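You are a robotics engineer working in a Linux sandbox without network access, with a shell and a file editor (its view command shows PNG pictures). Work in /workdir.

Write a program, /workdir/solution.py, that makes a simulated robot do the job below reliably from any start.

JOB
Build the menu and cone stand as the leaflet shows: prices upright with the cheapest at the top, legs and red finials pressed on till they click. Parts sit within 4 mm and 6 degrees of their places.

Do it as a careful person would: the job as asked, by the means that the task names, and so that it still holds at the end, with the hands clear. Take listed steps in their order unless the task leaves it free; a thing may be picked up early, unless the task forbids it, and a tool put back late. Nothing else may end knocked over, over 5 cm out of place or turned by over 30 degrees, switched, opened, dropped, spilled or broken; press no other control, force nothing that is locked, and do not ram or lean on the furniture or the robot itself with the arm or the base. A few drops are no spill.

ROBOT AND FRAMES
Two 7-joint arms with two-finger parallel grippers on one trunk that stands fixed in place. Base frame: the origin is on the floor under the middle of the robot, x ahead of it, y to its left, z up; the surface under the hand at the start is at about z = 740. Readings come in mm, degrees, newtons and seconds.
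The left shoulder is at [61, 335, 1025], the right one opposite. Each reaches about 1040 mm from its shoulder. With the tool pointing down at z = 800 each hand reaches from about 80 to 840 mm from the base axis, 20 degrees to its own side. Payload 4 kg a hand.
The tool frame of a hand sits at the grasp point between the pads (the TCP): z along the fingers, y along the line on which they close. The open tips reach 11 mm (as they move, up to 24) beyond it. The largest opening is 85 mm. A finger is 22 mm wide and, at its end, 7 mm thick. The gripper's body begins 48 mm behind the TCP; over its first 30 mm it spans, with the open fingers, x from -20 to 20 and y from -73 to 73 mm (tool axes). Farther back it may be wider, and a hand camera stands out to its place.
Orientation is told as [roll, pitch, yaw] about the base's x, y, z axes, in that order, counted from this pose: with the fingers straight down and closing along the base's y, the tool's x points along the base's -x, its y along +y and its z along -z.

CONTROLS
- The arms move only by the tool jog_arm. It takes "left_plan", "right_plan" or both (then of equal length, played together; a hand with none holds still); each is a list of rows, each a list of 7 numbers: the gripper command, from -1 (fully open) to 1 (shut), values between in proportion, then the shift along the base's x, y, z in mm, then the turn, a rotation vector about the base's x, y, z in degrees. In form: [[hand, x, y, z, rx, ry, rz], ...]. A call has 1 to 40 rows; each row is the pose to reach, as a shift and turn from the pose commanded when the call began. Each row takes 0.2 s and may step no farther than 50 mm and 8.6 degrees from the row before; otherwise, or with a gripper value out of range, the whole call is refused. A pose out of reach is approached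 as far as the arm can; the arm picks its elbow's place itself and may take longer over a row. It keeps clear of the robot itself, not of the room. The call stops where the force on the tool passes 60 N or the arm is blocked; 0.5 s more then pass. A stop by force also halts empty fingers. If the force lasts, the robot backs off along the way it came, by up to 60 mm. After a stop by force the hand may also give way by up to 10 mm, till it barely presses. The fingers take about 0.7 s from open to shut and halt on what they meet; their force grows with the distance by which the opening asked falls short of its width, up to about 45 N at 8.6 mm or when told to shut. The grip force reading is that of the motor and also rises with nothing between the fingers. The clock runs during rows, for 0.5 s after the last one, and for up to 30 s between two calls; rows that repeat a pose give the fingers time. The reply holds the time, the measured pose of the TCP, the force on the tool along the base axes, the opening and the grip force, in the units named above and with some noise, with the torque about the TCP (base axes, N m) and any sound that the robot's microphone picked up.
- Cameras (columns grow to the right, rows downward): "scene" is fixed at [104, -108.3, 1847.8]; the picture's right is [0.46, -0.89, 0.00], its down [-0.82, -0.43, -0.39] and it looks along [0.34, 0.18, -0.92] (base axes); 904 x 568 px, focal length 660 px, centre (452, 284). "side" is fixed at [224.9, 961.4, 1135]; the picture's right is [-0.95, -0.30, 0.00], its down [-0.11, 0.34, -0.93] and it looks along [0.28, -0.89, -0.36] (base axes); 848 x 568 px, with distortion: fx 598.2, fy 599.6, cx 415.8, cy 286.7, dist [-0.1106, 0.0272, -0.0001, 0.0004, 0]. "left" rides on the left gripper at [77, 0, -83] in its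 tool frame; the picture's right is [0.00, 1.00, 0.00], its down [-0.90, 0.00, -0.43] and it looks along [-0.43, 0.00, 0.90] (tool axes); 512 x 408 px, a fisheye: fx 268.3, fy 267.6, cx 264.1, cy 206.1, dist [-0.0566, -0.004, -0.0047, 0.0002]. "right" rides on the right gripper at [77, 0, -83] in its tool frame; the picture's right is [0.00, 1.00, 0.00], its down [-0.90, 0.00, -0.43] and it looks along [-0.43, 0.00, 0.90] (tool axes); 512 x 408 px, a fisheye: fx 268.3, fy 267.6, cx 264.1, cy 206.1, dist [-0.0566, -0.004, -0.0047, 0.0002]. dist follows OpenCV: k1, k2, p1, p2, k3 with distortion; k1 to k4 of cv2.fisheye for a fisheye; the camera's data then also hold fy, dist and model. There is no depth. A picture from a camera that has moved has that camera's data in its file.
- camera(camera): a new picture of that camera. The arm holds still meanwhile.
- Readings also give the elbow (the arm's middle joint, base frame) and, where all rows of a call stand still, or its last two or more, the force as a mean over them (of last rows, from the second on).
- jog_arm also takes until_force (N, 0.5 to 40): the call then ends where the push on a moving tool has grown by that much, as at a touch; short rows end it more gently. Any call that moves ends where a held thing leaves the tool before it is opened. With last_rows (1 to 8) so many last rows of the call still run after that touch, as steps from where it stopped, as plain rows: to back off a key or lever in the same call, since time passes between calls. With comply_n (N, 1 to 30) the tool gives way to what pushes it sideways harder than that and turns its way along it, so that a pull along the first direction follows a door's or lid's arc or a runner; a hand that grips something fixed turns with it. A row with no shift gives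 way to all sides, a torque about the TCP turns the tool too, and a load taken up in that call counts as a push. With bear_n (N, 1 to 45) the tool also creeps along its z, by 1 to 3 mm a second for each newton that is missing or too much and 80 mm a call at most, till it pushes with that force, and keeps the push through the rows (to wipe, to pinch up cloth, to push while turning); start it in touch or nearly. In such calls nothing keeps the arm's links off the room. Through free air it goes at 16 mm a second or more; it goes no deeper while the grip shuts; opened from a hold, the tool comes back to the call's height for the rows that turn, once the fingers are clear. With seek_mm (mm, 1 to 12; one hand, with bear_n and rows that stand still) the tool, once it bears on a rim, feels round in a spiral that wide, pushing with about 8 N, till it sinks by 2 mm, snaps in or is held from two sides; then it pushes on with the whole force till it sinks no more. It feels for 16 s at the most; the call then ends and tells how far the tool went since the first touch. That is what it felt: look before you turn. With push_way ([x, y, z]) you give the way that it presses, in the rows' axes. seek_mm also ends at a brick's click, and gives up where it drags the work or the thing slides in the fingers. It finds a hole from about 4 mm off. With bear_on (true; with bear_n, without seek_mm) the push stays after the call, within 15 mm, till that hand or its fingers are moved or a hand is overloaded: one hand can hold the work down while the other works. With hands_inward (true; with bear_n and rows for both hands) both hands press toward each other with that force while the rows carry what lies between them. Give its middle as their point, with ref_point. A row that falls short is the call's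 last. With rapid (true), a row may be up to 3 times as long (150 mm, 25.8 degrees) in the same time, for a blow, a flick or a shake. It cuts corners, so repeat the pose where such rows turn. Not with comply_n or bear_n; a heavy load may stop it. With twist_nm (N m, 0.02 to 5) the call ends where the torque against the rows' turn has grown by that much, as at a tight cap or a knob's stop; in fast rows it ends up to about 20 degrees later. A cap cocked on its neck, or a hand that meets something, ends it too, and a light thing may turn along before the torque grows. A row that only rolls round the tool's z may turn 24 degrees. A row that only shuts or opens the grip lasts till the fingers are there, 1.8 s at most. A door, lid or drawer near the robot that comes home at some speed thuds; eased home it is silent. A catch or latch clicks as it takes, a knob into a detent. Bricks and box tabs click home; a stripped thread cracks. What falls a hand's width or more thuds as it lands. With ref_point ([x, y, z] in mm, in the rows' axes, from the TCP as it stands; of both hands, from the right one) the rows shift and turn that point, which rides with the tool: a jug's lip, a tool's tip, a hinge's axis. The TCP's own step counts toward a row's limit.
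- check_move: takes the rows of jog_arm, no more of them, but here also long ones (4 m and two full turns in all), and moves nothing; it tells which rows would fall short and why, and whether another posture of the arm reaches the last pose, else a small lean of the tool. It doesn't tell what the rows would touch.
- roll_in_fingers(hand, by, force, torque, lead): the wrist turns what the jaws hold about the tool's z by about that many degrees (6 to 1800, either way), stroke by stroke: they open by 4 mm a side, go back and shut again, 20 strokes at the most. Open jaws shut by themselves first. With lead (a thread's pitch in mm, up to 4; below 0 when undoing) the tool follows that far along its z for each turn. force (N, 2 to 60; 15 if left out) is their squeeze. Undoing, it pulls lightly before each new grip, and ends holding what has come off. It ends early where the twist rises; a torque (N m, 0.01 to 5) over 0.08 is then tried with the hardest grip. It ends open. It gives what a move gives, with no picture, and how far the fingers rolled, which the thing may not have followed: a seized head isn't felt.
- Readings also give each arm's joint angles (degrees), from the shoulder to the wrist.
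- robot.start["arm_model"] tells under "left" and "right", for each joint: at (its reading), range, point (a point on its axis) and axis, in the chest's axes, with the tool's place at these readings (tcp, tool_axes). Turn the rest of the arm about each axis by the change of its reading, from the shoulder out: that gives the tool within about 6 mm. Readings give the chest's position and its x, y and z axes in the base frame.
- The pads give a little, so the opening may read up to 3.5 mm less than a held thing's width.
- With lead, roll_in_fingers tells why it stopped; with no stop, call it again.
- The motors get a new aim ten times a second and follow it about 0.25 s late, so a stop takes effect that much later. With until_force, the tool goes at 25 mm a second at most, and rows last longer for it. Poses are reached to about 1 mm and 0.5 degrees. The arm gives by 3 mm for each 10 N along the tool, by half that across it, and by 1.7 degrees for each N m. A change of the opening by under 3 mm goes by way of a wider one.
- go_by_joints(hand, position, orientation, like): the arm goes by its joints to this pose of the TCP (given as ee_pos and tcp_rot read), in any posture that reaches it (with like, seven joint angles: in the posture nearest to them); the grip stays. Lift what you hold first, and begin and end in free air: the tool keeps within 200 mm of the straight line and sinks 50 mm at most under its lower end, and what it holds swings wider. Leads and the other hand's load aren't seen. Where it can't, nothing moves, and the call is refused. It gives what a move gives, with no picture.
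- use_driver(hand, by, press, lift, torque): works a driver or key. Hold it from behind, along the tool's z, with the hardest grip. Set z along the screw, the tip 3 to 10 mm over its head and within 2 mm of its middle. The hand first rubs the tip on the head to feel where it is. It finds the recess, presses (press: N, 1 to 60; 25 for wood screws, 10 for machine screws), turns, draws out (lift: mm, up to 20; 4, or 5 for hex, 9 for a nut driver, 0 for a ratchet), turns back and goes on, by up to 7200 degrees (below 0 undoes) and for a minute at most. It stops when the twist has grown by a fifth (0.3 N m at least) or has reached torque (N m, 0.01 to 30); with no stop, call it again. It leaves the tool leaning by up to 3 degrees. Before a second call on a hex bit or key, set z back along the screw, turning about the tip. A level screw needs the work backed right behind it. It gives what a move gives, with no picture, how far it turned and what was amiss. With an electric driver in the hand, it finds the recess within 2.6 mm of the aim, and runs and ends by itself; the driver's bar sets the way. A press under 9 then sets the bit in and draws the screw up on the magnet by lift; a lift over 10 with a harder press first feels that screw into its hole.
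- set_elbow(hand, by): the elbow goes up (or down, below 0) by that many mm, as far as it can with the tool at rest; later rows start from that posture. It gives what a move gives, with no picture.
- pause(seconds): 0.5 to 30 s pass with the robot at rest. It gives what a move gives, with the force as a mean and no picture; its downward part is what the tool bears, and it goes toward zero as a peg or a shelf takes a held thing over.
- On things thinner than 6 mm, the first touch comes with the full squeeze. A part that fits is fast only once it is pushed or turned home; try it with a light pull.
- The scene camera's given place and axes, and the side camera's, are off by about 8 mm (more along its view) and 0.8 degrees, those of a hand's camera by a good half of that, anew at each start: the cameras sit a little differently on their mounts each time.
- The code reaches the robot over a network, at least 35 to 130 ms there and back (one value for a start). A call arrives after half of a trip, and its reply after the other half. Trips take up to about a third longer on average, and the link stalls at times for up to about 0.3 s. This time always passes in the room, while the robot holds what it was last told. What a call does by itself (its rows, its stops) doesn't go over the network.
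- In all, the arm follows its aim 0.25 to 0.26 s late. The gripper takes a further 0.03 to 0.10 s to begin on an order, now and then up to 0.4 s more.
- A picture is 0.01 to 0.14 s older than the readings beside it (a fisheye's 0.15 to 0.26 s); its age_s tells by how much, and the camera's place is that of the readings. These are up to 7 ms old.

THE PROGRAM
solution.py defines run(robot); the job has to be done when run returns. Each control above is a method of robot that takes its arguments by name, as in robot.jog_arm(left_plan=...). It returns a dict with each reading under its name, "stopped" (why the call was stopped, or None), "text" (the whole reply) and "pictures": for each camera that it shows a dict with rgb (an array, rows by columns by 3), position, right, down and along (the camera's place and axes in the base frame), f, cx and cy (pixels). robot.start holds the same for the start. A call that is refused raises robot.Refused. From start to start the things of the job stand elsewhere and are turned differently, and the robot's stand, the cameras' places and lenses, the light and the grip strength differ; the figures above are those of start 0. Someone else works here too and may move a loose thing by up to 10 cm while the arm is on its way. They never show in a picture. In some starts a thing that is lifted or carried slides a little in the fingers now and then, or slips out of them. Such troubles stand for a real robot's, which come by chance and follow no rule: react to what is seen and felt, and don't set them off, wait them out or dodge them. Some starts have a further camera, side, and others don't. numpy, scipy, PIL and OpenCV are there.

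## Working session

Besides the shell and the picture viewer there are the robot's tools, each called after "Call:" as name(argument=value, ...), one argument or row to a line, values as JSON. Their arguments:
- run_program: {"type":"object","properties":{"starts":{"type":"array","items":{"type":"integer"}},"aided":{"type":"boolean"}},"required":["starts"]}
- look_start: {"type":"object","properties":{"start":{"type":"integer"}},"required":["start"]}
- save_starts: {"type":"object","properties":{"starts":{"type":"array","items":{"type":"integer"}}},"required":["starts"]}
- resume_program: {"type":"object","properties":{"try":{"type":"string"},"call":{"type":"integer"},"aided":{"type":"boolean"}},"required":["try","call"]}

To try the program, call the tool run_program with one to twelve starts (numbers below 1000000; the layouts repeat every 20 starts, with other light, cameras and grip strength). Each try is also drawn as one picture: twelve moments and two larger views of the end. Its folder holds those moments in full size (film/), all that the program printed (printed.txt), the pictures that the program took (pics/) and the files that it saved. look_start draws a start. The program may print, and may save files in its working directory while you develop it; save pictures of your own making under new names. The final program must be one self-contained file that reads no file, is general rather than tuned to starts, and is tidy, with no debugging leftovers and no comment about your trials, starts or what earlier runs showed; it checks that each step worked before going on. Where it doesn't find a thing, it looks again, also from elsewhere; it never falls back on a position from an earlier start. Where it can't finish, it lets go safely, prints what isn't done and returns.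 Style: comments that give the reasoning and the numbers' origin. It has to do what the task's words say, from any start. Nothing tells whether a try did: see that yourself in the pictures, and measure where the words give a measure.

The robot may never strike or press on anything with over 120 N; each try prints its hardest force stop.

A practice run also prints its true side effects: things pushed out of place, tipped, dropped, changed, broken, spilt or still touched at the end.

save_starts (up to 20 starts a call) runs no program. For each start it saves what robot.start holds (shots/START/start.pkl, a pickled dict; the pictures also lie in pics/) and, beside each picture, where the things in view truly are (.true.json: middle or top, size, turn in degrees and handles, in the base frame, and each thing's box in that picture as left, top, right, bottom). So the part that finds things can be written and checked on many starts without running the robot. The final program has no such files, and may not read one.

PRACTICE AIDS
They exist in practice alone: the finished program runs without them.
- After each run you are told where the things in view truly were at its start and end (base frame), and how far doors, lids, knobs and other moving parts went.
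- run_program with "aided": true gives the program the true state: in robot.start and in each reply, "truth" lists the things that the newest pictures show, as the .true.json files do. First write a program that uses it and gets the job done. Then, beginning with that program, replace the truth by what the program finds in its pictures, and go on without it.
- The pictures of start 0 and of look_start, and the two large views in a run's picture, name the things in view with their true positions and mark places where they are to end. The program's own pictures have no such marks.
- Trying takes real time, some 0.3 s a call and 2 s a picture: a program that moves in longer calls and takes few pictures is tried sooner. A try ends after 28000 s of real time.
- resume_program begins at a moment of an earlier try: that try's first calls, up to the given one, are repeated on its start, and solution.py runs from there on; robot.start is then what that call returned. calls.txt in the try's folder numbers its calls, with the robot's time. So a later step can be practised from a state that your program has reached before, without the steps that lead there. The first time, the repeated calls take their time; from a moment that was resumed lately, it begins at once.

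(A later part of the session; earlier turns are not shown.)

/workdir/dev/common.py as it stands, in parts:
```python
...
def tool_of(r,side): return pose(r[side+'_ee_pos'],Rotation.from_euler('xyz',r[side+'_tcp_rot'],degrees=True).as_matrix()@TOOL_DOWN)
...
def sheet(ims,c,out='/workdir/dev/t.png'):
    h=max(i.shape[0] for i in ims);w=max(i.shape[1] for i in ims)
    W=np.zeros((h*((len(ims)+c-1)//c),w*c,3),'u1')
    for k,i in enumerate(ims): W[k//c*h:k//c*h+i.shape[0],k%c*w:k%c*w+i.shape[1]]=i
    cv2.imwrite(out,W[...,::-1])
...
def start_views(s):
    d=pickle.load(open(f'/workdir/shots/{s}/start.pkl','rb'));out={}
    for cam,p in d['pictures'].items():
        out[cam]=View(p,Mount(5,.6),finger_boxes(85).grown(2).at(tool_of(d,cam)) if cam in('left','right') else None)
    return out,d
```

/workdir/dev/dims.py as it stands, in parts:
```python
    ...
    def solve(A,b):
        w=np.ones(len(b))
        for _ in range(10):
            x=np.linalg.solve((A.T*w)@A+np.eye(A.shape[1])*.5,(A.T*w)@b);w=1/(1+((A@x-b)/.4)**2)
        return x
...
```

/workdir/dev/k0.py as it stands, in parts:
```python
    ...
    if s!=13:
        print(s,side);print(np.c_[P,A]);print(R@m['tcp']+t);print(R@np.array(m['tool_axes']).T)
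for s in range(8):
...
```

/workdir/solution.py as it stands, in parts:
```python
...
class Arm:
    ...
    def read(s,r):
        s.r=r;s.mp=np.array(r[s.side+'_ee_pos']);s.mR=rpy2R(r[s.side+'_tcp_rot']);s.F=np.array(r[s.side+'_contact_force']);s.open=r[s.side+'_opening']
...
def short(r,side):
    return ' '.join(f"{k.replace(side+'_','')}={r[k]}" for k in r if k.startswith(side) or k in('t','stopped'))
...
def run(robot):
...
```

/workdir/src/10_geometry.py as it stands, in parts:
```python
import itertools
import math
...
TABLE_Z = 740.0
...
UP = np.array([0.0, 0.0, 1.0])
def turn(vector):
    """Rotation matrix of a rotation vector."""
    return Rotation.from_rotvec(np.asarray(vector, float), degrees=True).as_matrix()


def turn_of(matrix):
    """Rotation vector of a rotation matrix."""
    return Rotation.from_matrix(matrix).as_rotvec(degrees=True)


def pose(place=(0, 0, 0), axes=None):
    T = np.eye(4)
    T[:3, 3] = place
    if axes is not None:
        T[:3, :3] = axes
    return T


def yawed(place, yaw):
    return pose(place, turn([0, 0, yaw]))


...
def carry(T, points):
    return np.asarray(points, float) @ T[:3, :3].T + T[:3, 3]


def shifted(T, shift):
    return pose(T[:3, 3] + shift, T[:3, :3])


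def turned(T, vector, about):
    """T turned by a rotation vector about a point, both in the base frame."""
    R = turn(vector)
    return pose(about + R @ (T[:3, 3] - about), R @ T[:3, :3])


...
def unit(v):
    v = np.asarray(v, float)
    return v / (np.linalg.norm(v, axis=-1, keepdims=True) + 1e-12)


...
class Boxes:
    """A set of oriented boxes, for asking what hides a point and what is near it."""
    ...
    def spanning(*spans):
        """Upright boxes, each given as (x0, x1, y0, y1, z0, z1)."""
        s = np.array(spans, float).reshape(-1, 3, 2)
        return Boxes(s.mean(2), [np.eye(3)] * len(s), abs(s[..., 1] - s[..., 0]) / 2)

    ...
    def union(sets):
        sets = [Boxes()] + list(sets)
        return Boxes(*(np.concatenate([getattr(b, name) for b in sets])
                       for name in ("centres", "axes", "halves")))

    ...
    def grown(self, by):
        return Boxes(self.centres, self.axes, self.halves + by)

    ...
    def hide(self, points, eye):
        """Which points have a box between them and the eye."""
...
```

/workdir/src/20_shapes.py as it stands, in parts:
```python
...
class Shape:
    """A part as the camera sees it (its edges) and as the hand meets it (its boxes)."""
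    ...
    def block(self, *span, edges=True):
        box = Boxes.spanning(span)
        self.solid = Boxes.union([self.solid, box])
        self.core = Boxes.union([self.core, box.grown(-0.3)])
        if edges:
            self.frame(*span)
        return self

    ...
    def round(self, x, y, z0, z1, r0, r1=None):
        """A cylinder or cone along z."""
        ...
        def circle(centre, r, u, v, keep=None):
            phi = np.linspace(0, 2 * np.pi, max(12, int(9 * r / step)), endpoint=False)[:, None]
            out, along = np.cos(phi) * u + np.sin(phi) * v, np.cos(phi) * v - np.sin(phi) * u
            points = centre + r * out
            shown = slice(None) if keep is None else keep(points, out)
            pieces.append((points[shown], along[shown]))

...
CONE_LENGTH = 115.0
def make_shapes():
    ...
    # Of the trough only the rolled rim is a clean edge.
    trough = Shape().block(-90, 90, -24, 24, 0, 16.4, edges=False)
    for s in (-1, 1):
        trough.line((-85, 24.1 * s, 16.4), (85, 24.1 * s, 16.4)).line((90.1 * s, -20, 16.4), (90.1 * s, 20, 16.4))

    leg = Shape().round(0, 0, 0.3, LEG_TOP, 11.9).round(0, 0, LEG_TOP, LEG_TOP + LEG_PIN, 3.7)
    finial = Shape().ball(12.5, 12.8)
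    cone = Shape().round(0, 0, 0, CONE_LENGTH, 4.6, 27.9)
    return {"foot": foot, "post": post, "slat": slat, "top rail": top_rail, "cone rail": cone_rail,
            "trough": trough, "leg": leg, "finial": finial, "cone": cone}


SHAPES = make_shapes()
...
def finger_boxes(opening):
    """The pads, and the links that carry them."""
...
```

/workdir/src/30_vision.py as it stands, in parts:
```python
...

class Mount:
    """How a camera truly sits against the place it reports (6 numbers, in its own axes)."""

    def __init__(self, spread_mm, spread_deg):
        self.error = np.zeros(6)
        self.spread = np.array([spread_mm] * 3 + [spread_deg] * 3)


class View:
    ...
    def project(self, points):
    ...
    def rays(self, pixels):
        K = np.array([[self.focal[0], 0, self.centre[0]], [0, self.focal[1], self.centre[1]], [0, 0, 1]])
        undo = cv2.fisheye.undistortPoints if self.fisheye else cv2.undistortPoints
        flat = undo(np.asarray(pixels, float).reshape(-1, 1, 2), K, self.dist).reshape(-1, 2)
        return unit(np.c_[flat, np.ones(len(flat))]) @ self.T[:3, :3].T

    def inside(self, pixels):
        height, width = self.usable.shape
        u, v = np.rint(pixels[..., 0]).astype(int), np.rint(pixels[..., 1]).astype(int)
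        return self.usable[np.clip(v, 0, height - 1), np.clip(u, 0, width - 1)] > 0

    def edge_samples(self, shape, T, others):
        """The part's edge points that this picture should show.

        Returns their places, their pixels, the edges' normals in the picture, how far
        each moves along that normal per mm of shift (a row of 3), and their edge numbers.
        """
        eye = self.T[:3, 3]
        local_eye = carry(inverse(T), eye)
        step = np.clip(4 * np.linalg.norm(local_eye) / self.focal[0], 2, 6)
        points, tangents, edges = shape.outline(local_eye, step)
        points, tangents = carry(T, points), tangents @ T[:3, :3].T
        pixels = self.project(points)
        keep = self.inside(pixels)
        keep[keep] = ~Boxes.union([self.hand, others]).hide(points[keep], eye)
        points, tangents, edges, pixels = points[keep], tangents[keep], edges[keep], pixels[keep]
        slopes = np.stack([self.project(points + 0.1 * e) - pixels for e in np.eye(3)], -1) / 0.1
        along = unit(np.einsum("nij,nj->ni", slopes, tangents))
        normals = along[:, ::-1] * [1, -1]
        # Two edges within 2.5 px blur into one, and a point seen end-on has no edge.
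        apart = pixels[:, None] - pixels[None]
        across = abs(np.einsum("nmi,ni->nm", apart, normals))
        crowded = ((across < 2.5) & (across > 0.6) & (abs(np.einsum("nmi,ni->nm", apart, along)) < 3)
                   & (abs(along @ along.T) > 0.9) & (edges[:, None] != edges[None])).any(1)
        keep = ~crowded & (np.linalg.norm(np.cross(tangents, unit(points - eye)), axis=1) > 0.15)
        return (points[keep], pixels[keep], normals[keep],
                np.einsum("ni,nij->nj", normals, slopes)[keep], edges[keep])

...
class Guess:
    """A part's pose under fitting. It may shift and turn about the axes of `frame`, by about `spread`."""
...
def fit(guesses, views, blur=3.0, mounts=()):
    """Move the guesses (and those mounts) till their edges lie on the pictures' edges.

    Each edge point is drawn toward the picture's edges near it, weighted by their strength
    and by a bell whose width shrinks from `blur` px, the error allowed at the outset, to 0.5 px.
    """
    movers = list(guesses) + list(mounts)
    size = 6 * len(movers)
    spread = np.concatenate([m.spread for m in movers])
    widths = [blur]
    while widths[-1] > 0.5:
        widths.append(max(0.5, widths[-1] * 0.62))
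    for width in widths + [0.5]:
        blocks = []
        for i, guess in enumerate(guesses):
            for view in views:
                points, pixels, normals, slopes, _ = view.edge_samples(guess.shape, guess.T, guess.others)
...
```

View /workdir/dev/t.png

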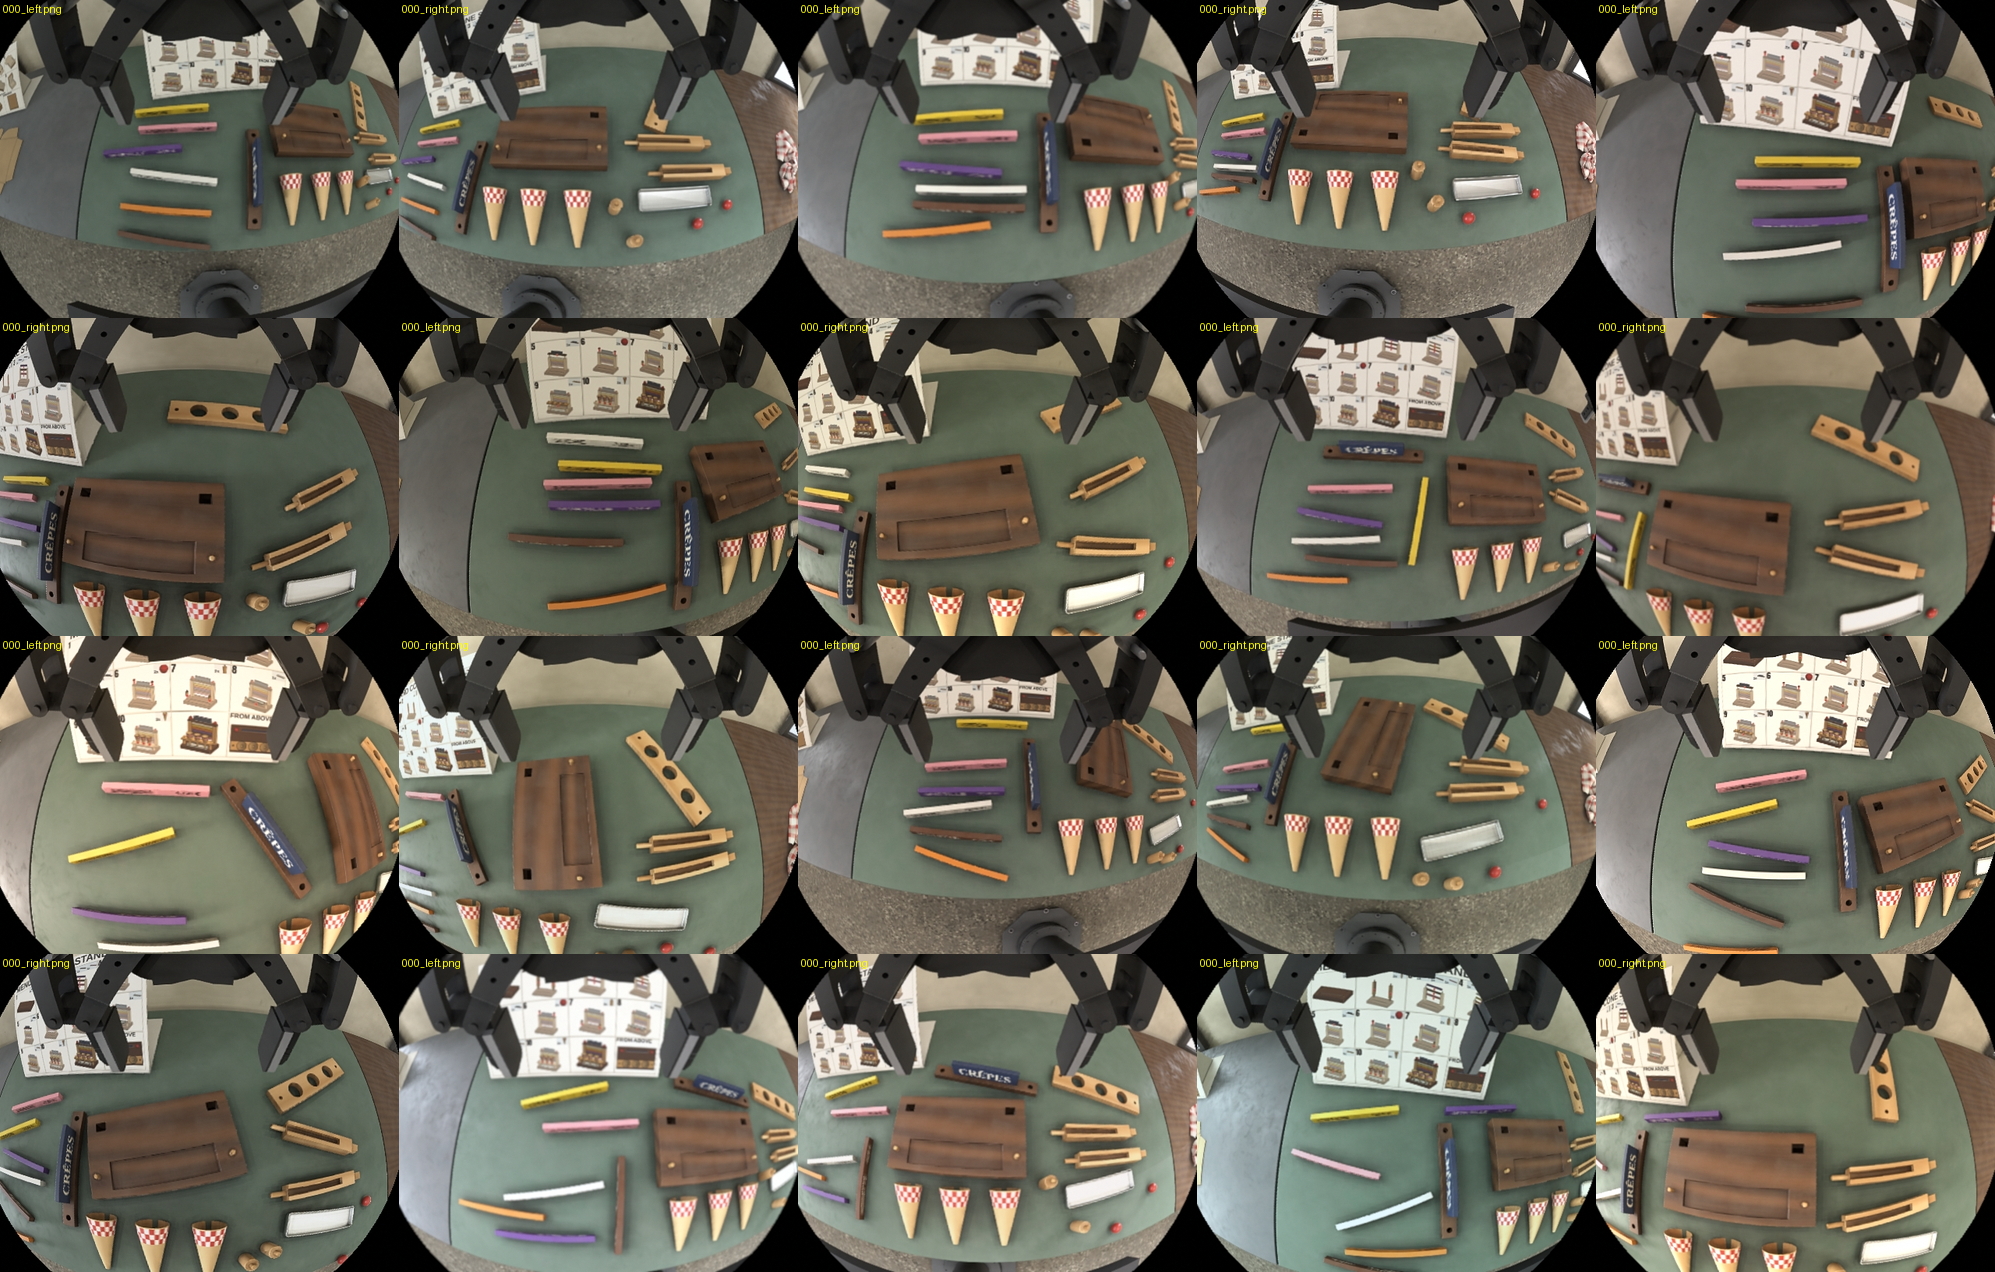

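```bash
cd /workdir
python3 - <<'E'
s=open('/workdir/src/30_vision.py').read()
s=s.replace('''        self.spread = np.array([spread_mm] * 3 + [spread_deg] * 3)
''','''        self.spread = np.array([spread_mm] * 3 + [spread_deg] * 3)
        self.cloth = None       # the table cloth's shade in this camera
''')
s=s.replace('''class Mount:''','''# Shades, as mean and spread of (ln R/G, ln B/G, mean ln level) less the table cloth's own.
# Taking the cloth as the reference cancels the camera's colour cast and exposure.
SHADES = {
    "cloth": ((0.0, 0.0, -0.05), (0.05, 0.05, 0.40)),
    "white": ((0.11, 0.10, 0.80), (0.05, 0.07, 0.28)),
    "yellow": ((0.22, -0.72, 0.35), (0.08, 0.19, 0.35)),
    "orange": ((0.54, -0.47, 0.25), (0.09, 0.11, 0.35)),
    "purple": ((0.33, 0.54, 0.00), (0.09, 0.11, 0.35)),
    "brown": ((0.34, -0.04, -0.30), (0.09, 0.08, 0.35)),
    "pink": ((0.42, 0.15, 0.50), (0.07, 0.06, 0.30)),
    "blue": ((0.02, 0.33, -0.25), (0.07, 0.10, 0.35)),
    "beech": ((0.31, -0.21, 0.45), (0.08, 0.08, 0.33)),
    "red": ((0.85, 0.04, 0.00), (0.18, 0.08, 0.40)),
}


class Mount:''')
s=s.replace('''    def edge_samples(self''','''    def shows(self, points, others=None):
        """The points' pixels, and which of them neither the hand nor those boxes hide."""
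        pixels = self.project(points)
        seen = self.inside(pixels)
        seen[seen] = ~Boxes.union([self.hand, others or Boxes()]).hide(points[seen], self.T[:3, 3])
        return pixels, seen

    @functools.cached_property
    def clear(self):
        """1 where the picture shows the room and not the gripper."""
        height, width = self.usable.shape
        pixels = np.stack(np.meshgrid(np.arange(2, width, 4), np.arange(2, height, 4)), -1)
        eye = self.T[:3, 3]
        hidden = self.hand.hide(eye + 300 * self.rays(pixels), eye).reshape(pixels.shape[:2])
        return self.usable * (cv2.resize(hidden.astype(np.float32), (width, height)) < 0.1)

    @functools.cached_property
    def shades(self):
        """For each shade, how likely each pixel is to be of it."""
        logs = np.log(cv2.GaussianBlur(self.rgb.astype(np.float32), (0, 0), 0.6) + 8)
        shade = np.stack([logs[..., 0] - logs[..., 1], logs[..., 2] - logs[..., 1], logs.mean(2)], -1)
        # The cloth is the commonest hue on the table's plane within the arms' reach.
        grid = np.stack(np.meshgrid(np.arange(300, 800, 12.0), np.arange(-480, 400, 12.0), [TABLE_Z]), -1)
        pixels, seen = self.shows(grid.reshape(-1, 3))
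        samples = shade[pixels[seen, 1].astype(int), pixels[seen, 0].astype(int)]
        if self.mount.cloth is None:
            alike = np.linalg.norm(samples[::5, None, :2] - samples[None, ::2, :2], axis=2) < 0.04
            self.mount.cloth = samples[::5][alike.sum(1).argmax()]
        cloth = samples[np.linalg.norm(samples[:, :2] - self.mount.cloth[:2], axis=1) < 0.07]
        if len(cloth) > 200:
            self.mount.cloth = np.median(cloth, 0)
        shade -= self.mount.cloth
        odds = {name: (1 + (((shade - np.float32(mean)) / np.float32(spread)) ** 2).sum(2) / 8) ** -5.5
                for name, (mean, spread) in SHADES.items()}
        total = sum(odds.values()) + 0.002
        return {name: (value / total).astype(np.float32) for name, value in odds.items()}

    def edge_samples(self''')
s=s.replace('''        pixels = self.project(points)
        keep = self.inside(pixels)
        keep[keep] = ~Boxes.union([self.hand, others]).hide(points[keep], eye)
''','''        pixels, keep = self.shows(points, others)
''')
s=s.replace("    size = 6 * len(movers)\n","    size = 6 * len(movers)\n")
open('/workdir/src/30_vision.py','w').write(s)
s=open('/workdir/src/10_geometry.py').read()
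s=s.replace("import itertools","import functools\nimport itertools")
open('/workdir/src/10_geometry.py','w').write(s)
s=open('/workdir/src/20_shapes.py').read()
s=s.replace('''    return {"foot": foot,''','''
    # The leaflet is an A3 board that leans back by 30 degrees; its frame lies in the board,
    # at the middle of its lower edge. A prop stands behind it.
    leaflet = Shape().block(0, 3, -210, 210, 0, 300, edges=False)
    leaflet.line((0, -210, 300), (0, -210, 0), (0, 210, 0), (0, 210, 300), (0, -210, 300))
    leaflet.solid = Boxes.union([leaflet.solid, Boxes.spanning((0, 190, -210, 210, -8, 10)).at(
        pose(axes=turn([0, -30, 0])))])
    return {"leaflet": leaflet, "foot": foot,''').replace('''"slat": slat, "top rail": top_rail, "cone rail": cone_rail,
            "trough": trough,''','''"slat": slat, "top rail": top_rail,
            "cone rail": cone_rail, "trough": trough,''')
open('/workdir/src/20_shapes.py','w').write(s)
E
cat > src/40_search.py <<'E'
# ======================================================================
# Finding parts that lie on the table
# ======================================================================

def resting(height, vector=(0, 0, 0)):
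    return pose((0, 0, height), turn(vector))


CONE_SLOPE = math.degrees(math.atan((27.9 - 4.6) / CONE_LENGTH))

# The ways a part can lie on the table; the first is how the kit is laid out.
RESTS = {
    "leaflet": [resting(8, (0, 30, 0))],
    "foot": [resting(0)],
    "post": [resting(15, (0, -90, 0))],
    "slat": [resting(0)],
    "top rail": [resting(0)],
    "cone rail": [resting(0)],
    "trough": [resting(0)],
    "leg": [resting(0)],
    "finial": [resting(0)],
    "cone": [resting(4.4, (0, 90 - CONE_SLOPE, 0))],
}

# Per kind: the shades that it shows, and one that must make up at least that share of it.
LOOKS = {
    "leaflet": (("white",), "white", 0.6),
    "foot": (("brown",), "brown", 0.9),
    "post": (("beech", "brown"), "beech", 0.55),
    "top rail": (("brown", "blue"), "blue", 0.2),
    "cone rail": (("beech",), "beech", 0.7),
    "trough": (("white",), "white", 0.7),
    "leg": (("beech",), "beech", 0.7),
    "finial": (("red",), "red", 0.5),
    "cone": (("beech", "red", "white", "pink"), "beech", 0.4),
}


class Part:
    def __init__(self, kind, shade=None):
        self.kind, self.shape = kind, SHAPES[kind]
        self.name = f"{shade} {kind}" if shade else kind
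        self.looks = ((shade,), shade, 0.7) if shade else LOOKS[kind]
        self.T = None           # its pose, None while it is unknown
        self.seat = None        # its pose in the foot's frame once it is built in

    @property
    def boxes(self):
        return Boxes() if self.T is None else self.shape.solid.at(self.T)


def middle_of(shape, T):
    solid = shape.solid
    return carry(T, ((solid.centres + solid.halves).max(0) + (solid.centres - solid.halves).min(0)) / 2)


def on_table(part, T, others, spread_mm=8.0, spread_deg=5.0):
    """A guess that may slide and spin on the table."""
    return Guess(part.shape, T, pose(middle_of(part.shape, T)),
                 [spread_mm, spread_mm, 0.05, 0.02, 0.02, spread_deg], others)


class TopView:
    """The pictures' shades laid over each other on level planes, seen from straight above."""

    CELL = 3.0

    def __init__(self, views, x_range=(130, 1090), y_range=(-760, 680)):
        self.views = views
        self.grid = np.stack(np.meshgrid(np.arange(*x_range, self.CELL), np.arange(*y_range, self.CELL)), -1)
        self.planes = {}

    def plane(self, height):
        """Per shade its weighted mean over the pictures; under "open", the most cloth any of them shows."""
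        height = 5 * round(height / 5)
        if height not in self.planes:
            points = np.dstack([self.grid, np.full(self.grid.shape[:2], TABLE_Z + height)])
            sums = {name: np.zeros(self.grid.shape[:2], np.float32) for name in (*SHADES, "open")}
            total = 1e-4
            for view in self.views:
                pixels = view.project(points).astype(np.float32)
                sight = view.T[:3, 3] - points
                # Steep, near views are sharpest and show least of the parts' sides.
                weight = np.float32(unit(sight)[..., 2].clip(0) ** 6 * (view.focal[0] / sight[..., 2]) ** 2)
                weight *= cv2.remap(view.clear, pixels, None, cv2.INTER_NEAREST)
                total = total + weight
                for name, image in view.shades.items():
                    flat = cv2.remap(image, pixels, None, cv2.INTER_LINEAR)
                    sums[name] += weight * flat
                    if name == "cloth":
                        sums["open"] = np.maximum(sums["open"], flat * (weight > 0.01))
            self.planes[height] = {name: value if name == "open" else value / total for name, value in sums.items()}
        return self.planes[height]

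    def cells(self, points):
        return (np.asarray(points)[..., :2] - self.grid[0, 0]) / self.CELL

    def stamp(self, boxes, origin, size):
        """The boxes' shadow from above, as a mask of that size whose cell (0, 0) lies at `origin`."""
        mask = np.zeros(size, np.uint8)
        signs = np.array(list(itertools.product((-1, 1), repeat=3)))
        for centre, axes, half in zip(boxes.centres, boxes.axes, boxes.halves):
            corners = ((centre + (signs * half) @ axes.T)[:, :2] - origin) / self.CELL
            cv2.fillConvexPoly(mask, cv2.convexHull(np.rint(corners * 16).astype(np.int32)), 1, shift=4)
        return mask

    def candidates(self, part, rest, taken, count):
        """The likeliest places of the part lying that way: its shades within its shadow, cloth around."""
        shades, main, share = part.looks
        solid = part.shape.solid
        if part.kind == "leaflet":      # only its lowest strip lies near one level plane
            solid = Boxes.spanning((0, 3, -210, 210, 0, 45))
        middle = solid.at(rest).skin(6).mean(0) * [1, 1, 0]
        skin = solid.at(rest).skin(6)
        height = np.percentile(skin[:, 2], 75)
        plane = self.plane(height)
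        body = sum(plane[name] for name in shades)
        radius = int(np.linalg.norm(skin[:, :2] - middle[:2], axis=1).max() / self.CELL) + 7
        size = (2 * radius + 1,) * 2
        upright = part.kind in ("leg", "finial") and rest[2, 2] > 0.99
        yaws = [0] if upright else range(0, 360 if part.kind in ("post", "cone", "leaflet") else 180, 4)
        best, best_yaw = np.zeros_like(body), np.zeros_like(body)
        for yaw in yaws:
            mask = self.stamp(solid.grown(-1.2).at(yawed((0, 0, 0), yaw) @ shifted(rest, -middle)),
                              -radius * self.CELL, size)
            ring = cv2.dilate(mask, np.ones((9, 9), np.uint8)) - cv2.dilate(mask, np.ones((3, 3), np.uint8))

            def mean(image, where):
                return cv2.filter2D(image, -1, np.float32(where / where.sum()), borderType=cv2.BORDER_CONSTANT)

            score = (mean(body, mask) * mean(plane["open"] * (1 - 0.5 * body), ring)
                     * np.minimum(mean(plane[main], mask) / share, 1))
            best_yaw[score > best] = yaw
            best = np.maximum(best, score)
        best[self.stamp(taken, self.grid[0, 0], best.shape) > 0] = 0
        found = []
        while len(found) < count and best.max() > 0.12:
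            row, column = np.unravel_index(best.argmax(), best.shape)
            found.append((float(best[row, column]), yawed((*self.grid[row, column], TABLE_Z), best_yaw[row, column])
                          @ shifted(rest, -middle)))
            best[self.stamp(solid.grown(8).at(found[-1][1]), self.grid[0, 0], best.shape) > 0] = 0
            best[row, column] = 0
        return found


def likeness(guess, part, views):
    """The share of the part's upward faces that the pictures show in the part's shades."""
    shape = part.shape
    points = carry(guess.T, shape.core.skin(5) if len(shape.core.centres) else shape.solid.grown(-7).skin(3))
    values = []
    for view in views:
        pixels, seen = view.shows(points, guess.others)
        seen[seen] = ~shape.core.grown(-0.5).at(guess.T).hide(points[seen], view.T[:3, 3])
        at = np.rint(pixels[seen]).astype(int)
        values.append(sum(view.shades[name][at[:, 1], at[:, 0]] for name in part.looks[0]))
    values = np.concatenate(values)
    return float(values.sum() / (len(values) + 1))


def nearest_views(views, place, count):
    """The pictures that show that place largest."""
    def size(view):
        sight = view.T[:3, 3] - place
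        return view.shows(place + np.array([[0, 0, 0], [40, 40, 0], [-40, -40, 0], [40, -40, 0], [-40, 40, 0]]))[
            1].mean() * view.focal[0] / np.linalg.norm(sight) * unit(sight)[2]
    return sorted(views, key=size, reverse=True)[:count]


def search(part, top, others, rests, count=3):
    """The best fitting guess of where the part lies, clear of the other things, or None."""
    best, best_mark = None, 0.0
    for rest in rests:
        for score, T in top.candidates(part, rest, others, count):
            middle = middle_of(part.shape, T)
            views = nearest_views(top.views, middle, 3)
            # The shadow hardly tells the ends of these apart; their edges do.
            for flip in (0, 180) if part.kind in ("foot", "post") else (0,):
                start = turned(T, [0, 0, flip], middle)
                guess = on_table(part, start, others, *((25, 8) if part.kind == "leaflet" else ()))
                fit([guess], views, blur=9 if part.kind == "leaflet" else 4)
                mark = score * guess.support * likeness(guess, part, views)
                if mark > best_mark:
                    best, best_mark = guess, mark
    if best is not None:
        best.mark = best_mark
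    return best


E
cat > src/50_kinematics.py <<'E'
# ======================================================================
# The arms' kinematics, to choose grasps and ways that the joints allow
# ======================================================================

def spin_about(axis, degrees):
    """Rotation matrices about one axis, for an array of angles."""
    K = np.cross(np.eye(3), axis)
    t = np.radians(degrees)[..., None, None]
    return np.eye(3) + np.sin(t) * K + (1 - np.cos(t)) * (K @ K)


def zyz_angles(R, sign):
    """The angles of R = Rz(a) Ry(b) Rz(c), with b of that sign."""
    return np.degrees(np.stack([np.arctan2(sign * R[..., 1, 2], sign * R[..., 0, 2]),
                                sign * np.arccos(R[..., 2, 2].clip(-1, 1)),
                                np.arctan2(sign * R[..., 2, 1], -sign * R[..., 2, 0])], -1))


class Chain:
    """One arm. With all joints at zero it stands straight up, rolling and bending joints in turn."""

    SWIVELS = np.array([0, -15, 15, -30, 30, -45, 45, -60, 60, -80, 80.0])

    def __init__(self, model, chest):
        self.limits = np.array(model["range"], float)
        self.points, self.axes = [], []
        undo = chest
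        for angle, point, axis in zip(model["at"], model["point"], model["axis"]):
            self.points.append(carry(undo, point))
            self.axes.append(unit(undo[:3, :3] @ axis))
            undo = undo @ turned(np.eye(4), -angle * unit(axis), np.array(point))
        self.points, self.axes = np.array(self.points), np.array(self.axes)
        self.tool = undo @ pose(model["tcp"], np.array(model["tool_axes"]).T)
        self.signs = np.sign(self.axes.sum(1))
        self.shoulder = np.r_[self.points[0, :2], self.points[1, 2]]
        self.upper, self.fore, self.hand = np.diff([*self.points[1::2, 2], self.tool[2, 3]])

    def forward(self, q):
        """For joint angles (n, 7): the tool's poses, the joints' points and their axes."""
        R, t = np.tile(np.eye(3), (len(q), 1, 1)), np.zeros((len(q), 3))
        points, axes = [], []
        for j in range(7):
            points.append(R @ self.points[j] + t)
            axes.append(R @ self.axes[j])
            R = R @ spin_about(self.axes[j], q[:, j])
            t = points[-1] - R @ self.points[j]
        T = np.tile(np.eye(4), (len(q), 1, 1))
        T[:, :3, :3], T[:, :3, 3] = R @ self.tool[:3, :3], R @ self.tool[:3, 3] + t
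        return T, np.stack(points, 1), np.stack(axes, 1)

    def postures(self, T):
        """For tool poses (n, 4, 4): joint angles (n, m, 7) for m places of the elbow, and their strain.

        The arm is taken as a ball, a hinge and a ball, which is right to about 15 mm.
        """
        reach = T[:, :3, 3] - self.hand * T[:, :3, 2] - self.shoulder
        length = np.linalg.norm(reach, axis=1)[:, None, None]
        line = unit(reach)[:, None]
        aside = unit(np.cross(UP, line))
        swivel = np.radians(self.SWIVELS)[None, :, None]
        out = np.cos(swivel) * np.cross(line, aside) + np.sin(swivel) * aside
        lift = np.arccos(((self.upper ** 2 + length ** 2 - self.fore ** 2) / (2 * self.upper * length)).clip(-1, 1))
        bend = np.degrees(np.arccos(((length ** 2 - self.upper ** 2 - self.fore ** 2)
                                     / (2 * self.upper * self.fore)).clip(-1, 1)))
        upper = np.cos(lift) * line + np.sin(lift) * out
        hinge = np.cross(out, line)
        elbow = np.stack([np.cross(hinge, upper), hinge, upper], -1)
        bend = np.broadcast_to(bend, upper.shape[:2] + (1,))
        forearm = elbow @ spin_about(np.array([0, 1.0, 0]), bend[..., 0])
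        wrist = zyz_angles(forearm.swapaxes(-1, -2) @ (T[:, :3, :3] @ self.tool[:3, :3].T)[:, None], 1)
        q = np.concatenate([np.concatenate([zyz_angles(elbow, sign), bend, wrist], -1) for sign in (1, -1)], 1)
        q = q * self.signs
        return q, self.strain(q) + np.tile(self.SWIVELS / 70, 2) ** 2

    def strain(self, q):
        """How awkward postures are: 0 at ease, infinite at a joint's end or with a straight elbow or wrist."""
        room = np.minimum(q - self.limits[:, 0], self.limits[:, 1] - q)
        room[..., 3] = np.minimum(self.limits[3, 1] - q[..., 3] + 2, (q[..., 3] - 20) * 0.6)
        room[..., 5] = np.minimum(room[..., 5], q[..., 5] - 4)
        strain = (np.clip(1 - room / 22, 0, None) ** 2).sum(-1) * 4 + (q[..., 2] / 130) ** 4 + (q[..., 0] / 130) ** 4
        return np.where(room.min(-1) > 4, strain, np.inf)

    def polish(self, q, T):
        """The nearest joint angles that give the tool poses T exactly, and the error left in mm."""
        for _ in range(5):
            now, points, axes = self.forward(q)
            # A degree of error is counted as 5 mm.
            error = np.c_[T[:, :3, 3] - now[:, :3, 3], 5 * turn_of(T[:, :3, :3] @ now[:, :3, :3].swapaxes(1, 2))]
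            J = np.concatenate([np.radians(np.cross(axes, now[:, None, :3, 3] - points)), 5 * axes], 2)
            q = q + (J @ np.linalg.solve(J.swapaxes(1, 2) @ J + 0.05 * np.eye(6), error[..., None]))[..., 0]
        return q, np.linalg.norm(error, axis=1)


@functools.lru_cache(None)
def hand_balls(opening):
    """The hand as balls (x, y, z, radius) in the tool frame: fingers, body, camera and wrist."""
    fingers = finger_boxes(opening)
    fingers = Boxes(fingers.centres[:-1], fingers.axes[:-1], fingers.halves[:-1]).grown(-2).skin(13)
    return np.concatenate([
        np.c_[fingers, np.full(len(fingers), 2.0)],
        [(0, y, -68, 20) for y in (-15, 15)],
        [(0, 0, z, 41) for z in (-100, -125)],
        [(0, 0, z, 48) for z in range(-160, -320, -30)],
        [(84, 0, -96, 25), (55, 0, -120, 16)],
        [(52, y, -168, 30) for y in (-26, 0, 26)]])


def link_balls(points):
    """Balls along the forearm and the upper arm, for joint points (n, 7, 3)."""
    share = np.linspace(0, 1, 8)[None, :, None]
    wrist, elbow, shoulder = points[:, None, 5], points[:, None, 3], points[:, None, 1]
    centres = np.concatenate([wrist + share * (elbow - wrist), elbow + share[:, 1:5] * (shoulder - elbow)], 1)
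    return np.concatenate([centres, np.full(centres.shape[:2] + (1,), 58.0)], 2)


E
cat > dev/t_kin.py <<'E'
exec(open('/workdir/dev/common.py').read())
vs,d=start_views(0)
chest=pose(d['chest position'],np.array(d['chest axes']).T)
log=pickle.load(open('runs/004_start0/log.pkl','rb'))
for side in('left','right'):
    c=Chain(d['arm_model'][side],chest);print(c.signs,c.shoulder,c.upper,c.fore,c.hand)
    q=np.array([r[side+'_joint angles'] for n,k,r in log if 'left_ee_pos' in r]);Tm=np.array([tool_of(r,side) for n,k,r in log if 'left_ee_pos' in r])
    T,_,_=c.forward(q);print('fk',np.abs(T[:,:3,3]-Tm[:,:3,3]).max(0))
    Q,s=c.postures(Tm);b=s.argmin(1);qb=Q[np.arange(len(b)),b];print('ik',np.abs(c.forward(qb)[0]-Tm).max((0,2)),c.polish(qb,Tm)[1].max());print(np.c_[qb,s.min(1),q][:40:6].round(0))
def hit(v,uv,z): d=v.rays([uv])[0];return v.T[:3,3]+d*(z-v.T[2,3])/d[2]
for s,pts in((0,[(178,358),(80,492)]),(2,[(228,126),(668,66)]),(7,[(709,338),(757,452)])):
    v=start_views(s)[0]['scene'];print([hit(v,p,897) for p in pts])
v=start_views(7)[0]['scene'];print(hit(v,(528,530),897))
ims=[]
for cam,s in(('side',0),('scene',4)):
    vs,d=start_views(s);v=vs[cam];im=cv2.resize(v.rgb,None,fx=2,fy=2,interpolation=cv2.INTER_CUBIC)
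    for side in('left','right'):
        c=Chain(d['arm_model'][side],chest);B=hand_balls(85).copy();B[:,:3]=carry(tool_of(d,side),B[:,:3]);B=np.r_[B,link_balls(c.forward(np.array([d[side+'_joint angles']]))[1])[0]]
        for b in B:
            z=(b[:3]-v.T[:3,3])@v.T[:3,2];cv2.circle(im,tuple((v.project(b[:3])*2).astype(int).tolist()),int(2*b[3]*v.focal[0]/z) if b[3]>3 else 1,(0,255,0),1)
    ims.append(im[:600,400:1400] if cam=='side' else im[:600,400:1400])
sheet(ims,2)
E
python3 dev/t_kin.py
```

```text
[-1.  1.  1.  1.  1.  1.  1.] [  60.1  330.1 1024.8] 420.80049989294594 314.34277289388615 309.5000111368163
fk [0.49 0.42 0.32]
ik [8.31 1.21 2.7  0.  ] 8.033350528287323e-08
[[  20.   18.   41.   90.  -12.   76. -158.    0.   11.   16.   28.   91.   -7.   75. -162.]
 [ -22.    2.    0.  104.    0.   74.  -68.    0.  -14.    1.    8.  105.    0.   74.  -68.]
 [ -22.    2.    0.  104.    0.   74.  -68.    0.  -14.    1.    8.  105.    0.   74.  -68.]
 [ -22.    2.    0.  104.    0.   74.  -68.    0.  -14.    1.    8.  105.    0.   74.  -68.]
 [ -22.    2.    0.  104.    0.   74.  -68.    0.  -14.    1.    8.  105.    0.   74.  -68.]
 [ -22.    2.    0.  104.    0.   74.  -68.    0.  -14.    1.    8.  105.    0.   74.  -68.]
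 [ -22.    2.   -0.  104.    0.   74.  -68.    0.  -14.    1.    8.  105.    0.   74.  -68.]]
[ 1.  1. -1.  1. -1.  1. -1.] [  60.1 -329.9 1024.8] 420.7432113119919 314.33734994299516 309.5000002910399
fk [0.79 0.89 0.74]
ik [12.16  6.05  8.81  0.  ] 4.691101914925686e-05
[[  25.   30.   -0.   70.   -0.   80.  155.    0.    8.   34.  -32.   69.   17.   82.  142.]
 [  33.   37.   -0.   70.   -0.   73. -123.    0.   54.   41.   42.   72.  -27.   77. -104.]
 [ -45.   14.  -62.  129.   46.   26.  -53.    0.   35.    8.   30.  130.   -4.   18.   -2.]
 [  21.   28.   -0.   95.   11.   61.   63.    0.   -6.   35.  -42.   94.   34.   68.   43.]
 [   8.   52.   -0.   52.   -0.   75.  -98.    0.   20.   54.   32.   53.  -26.   78.  -84.]
 [   9.   11.   -0.  133.  -17.   35.  -85.    1.   23.   11.   16.  134.  -22.   37.  -80.]
 [  31.   18.   -0.  121.  -14.   36. -110.    0.   36.   18.    7.  122.  -18.   36. -106.]]
[array([163.45, 384.83, 897.  ]), array([-54.74, 388.17, 897.  ])]
[array([ 241.12, -415.56,  897.  ]), array([218.83, 384.48, 897.  ])]
[array([ 188.88, -421.6 ,  897.  ]), array([ -23.68, -421.45,  897.  ])]
[ -5.85   0.78 897.  ]
```

View /workdir/dev/t.png

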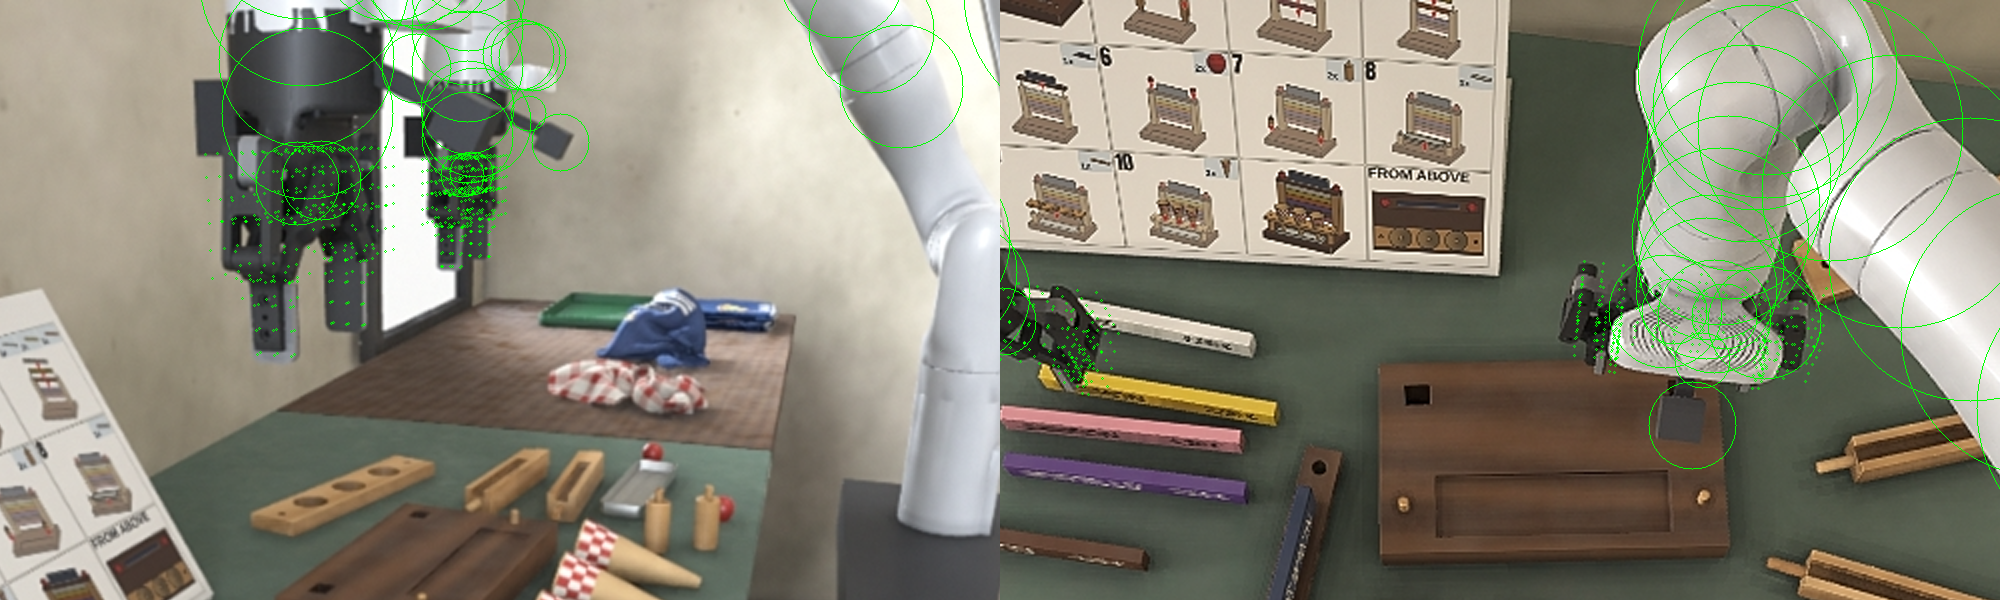

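```bash
cd /workdir; ls; ls src dev runs; wc -l src/*
```

```text
dev
pics
runs
shots
solution.py
src
start0
dev:
ba.py
ba2.py
col.py
common.py
dims.py
dump.py
k0.py
lib0.py
m0r.npy
mont.py
rec.py
rect.py
sc0.png
sc1.png
sc2.png
sc3.png
sc4.png
t.png
t2.png
t_kin.py

runs:
002_start0
003_start0
004_start0

src:
10_geometry.py
20_shapes.py
30_vision.py
40_search.py
50_kinematics.py
  146 src/10_geometry.py
  200 src/20_shapes.py
  229 src/30_vision.py
  188 src/40_search.py
  115 src/50_kinematics.py
  878 total
```

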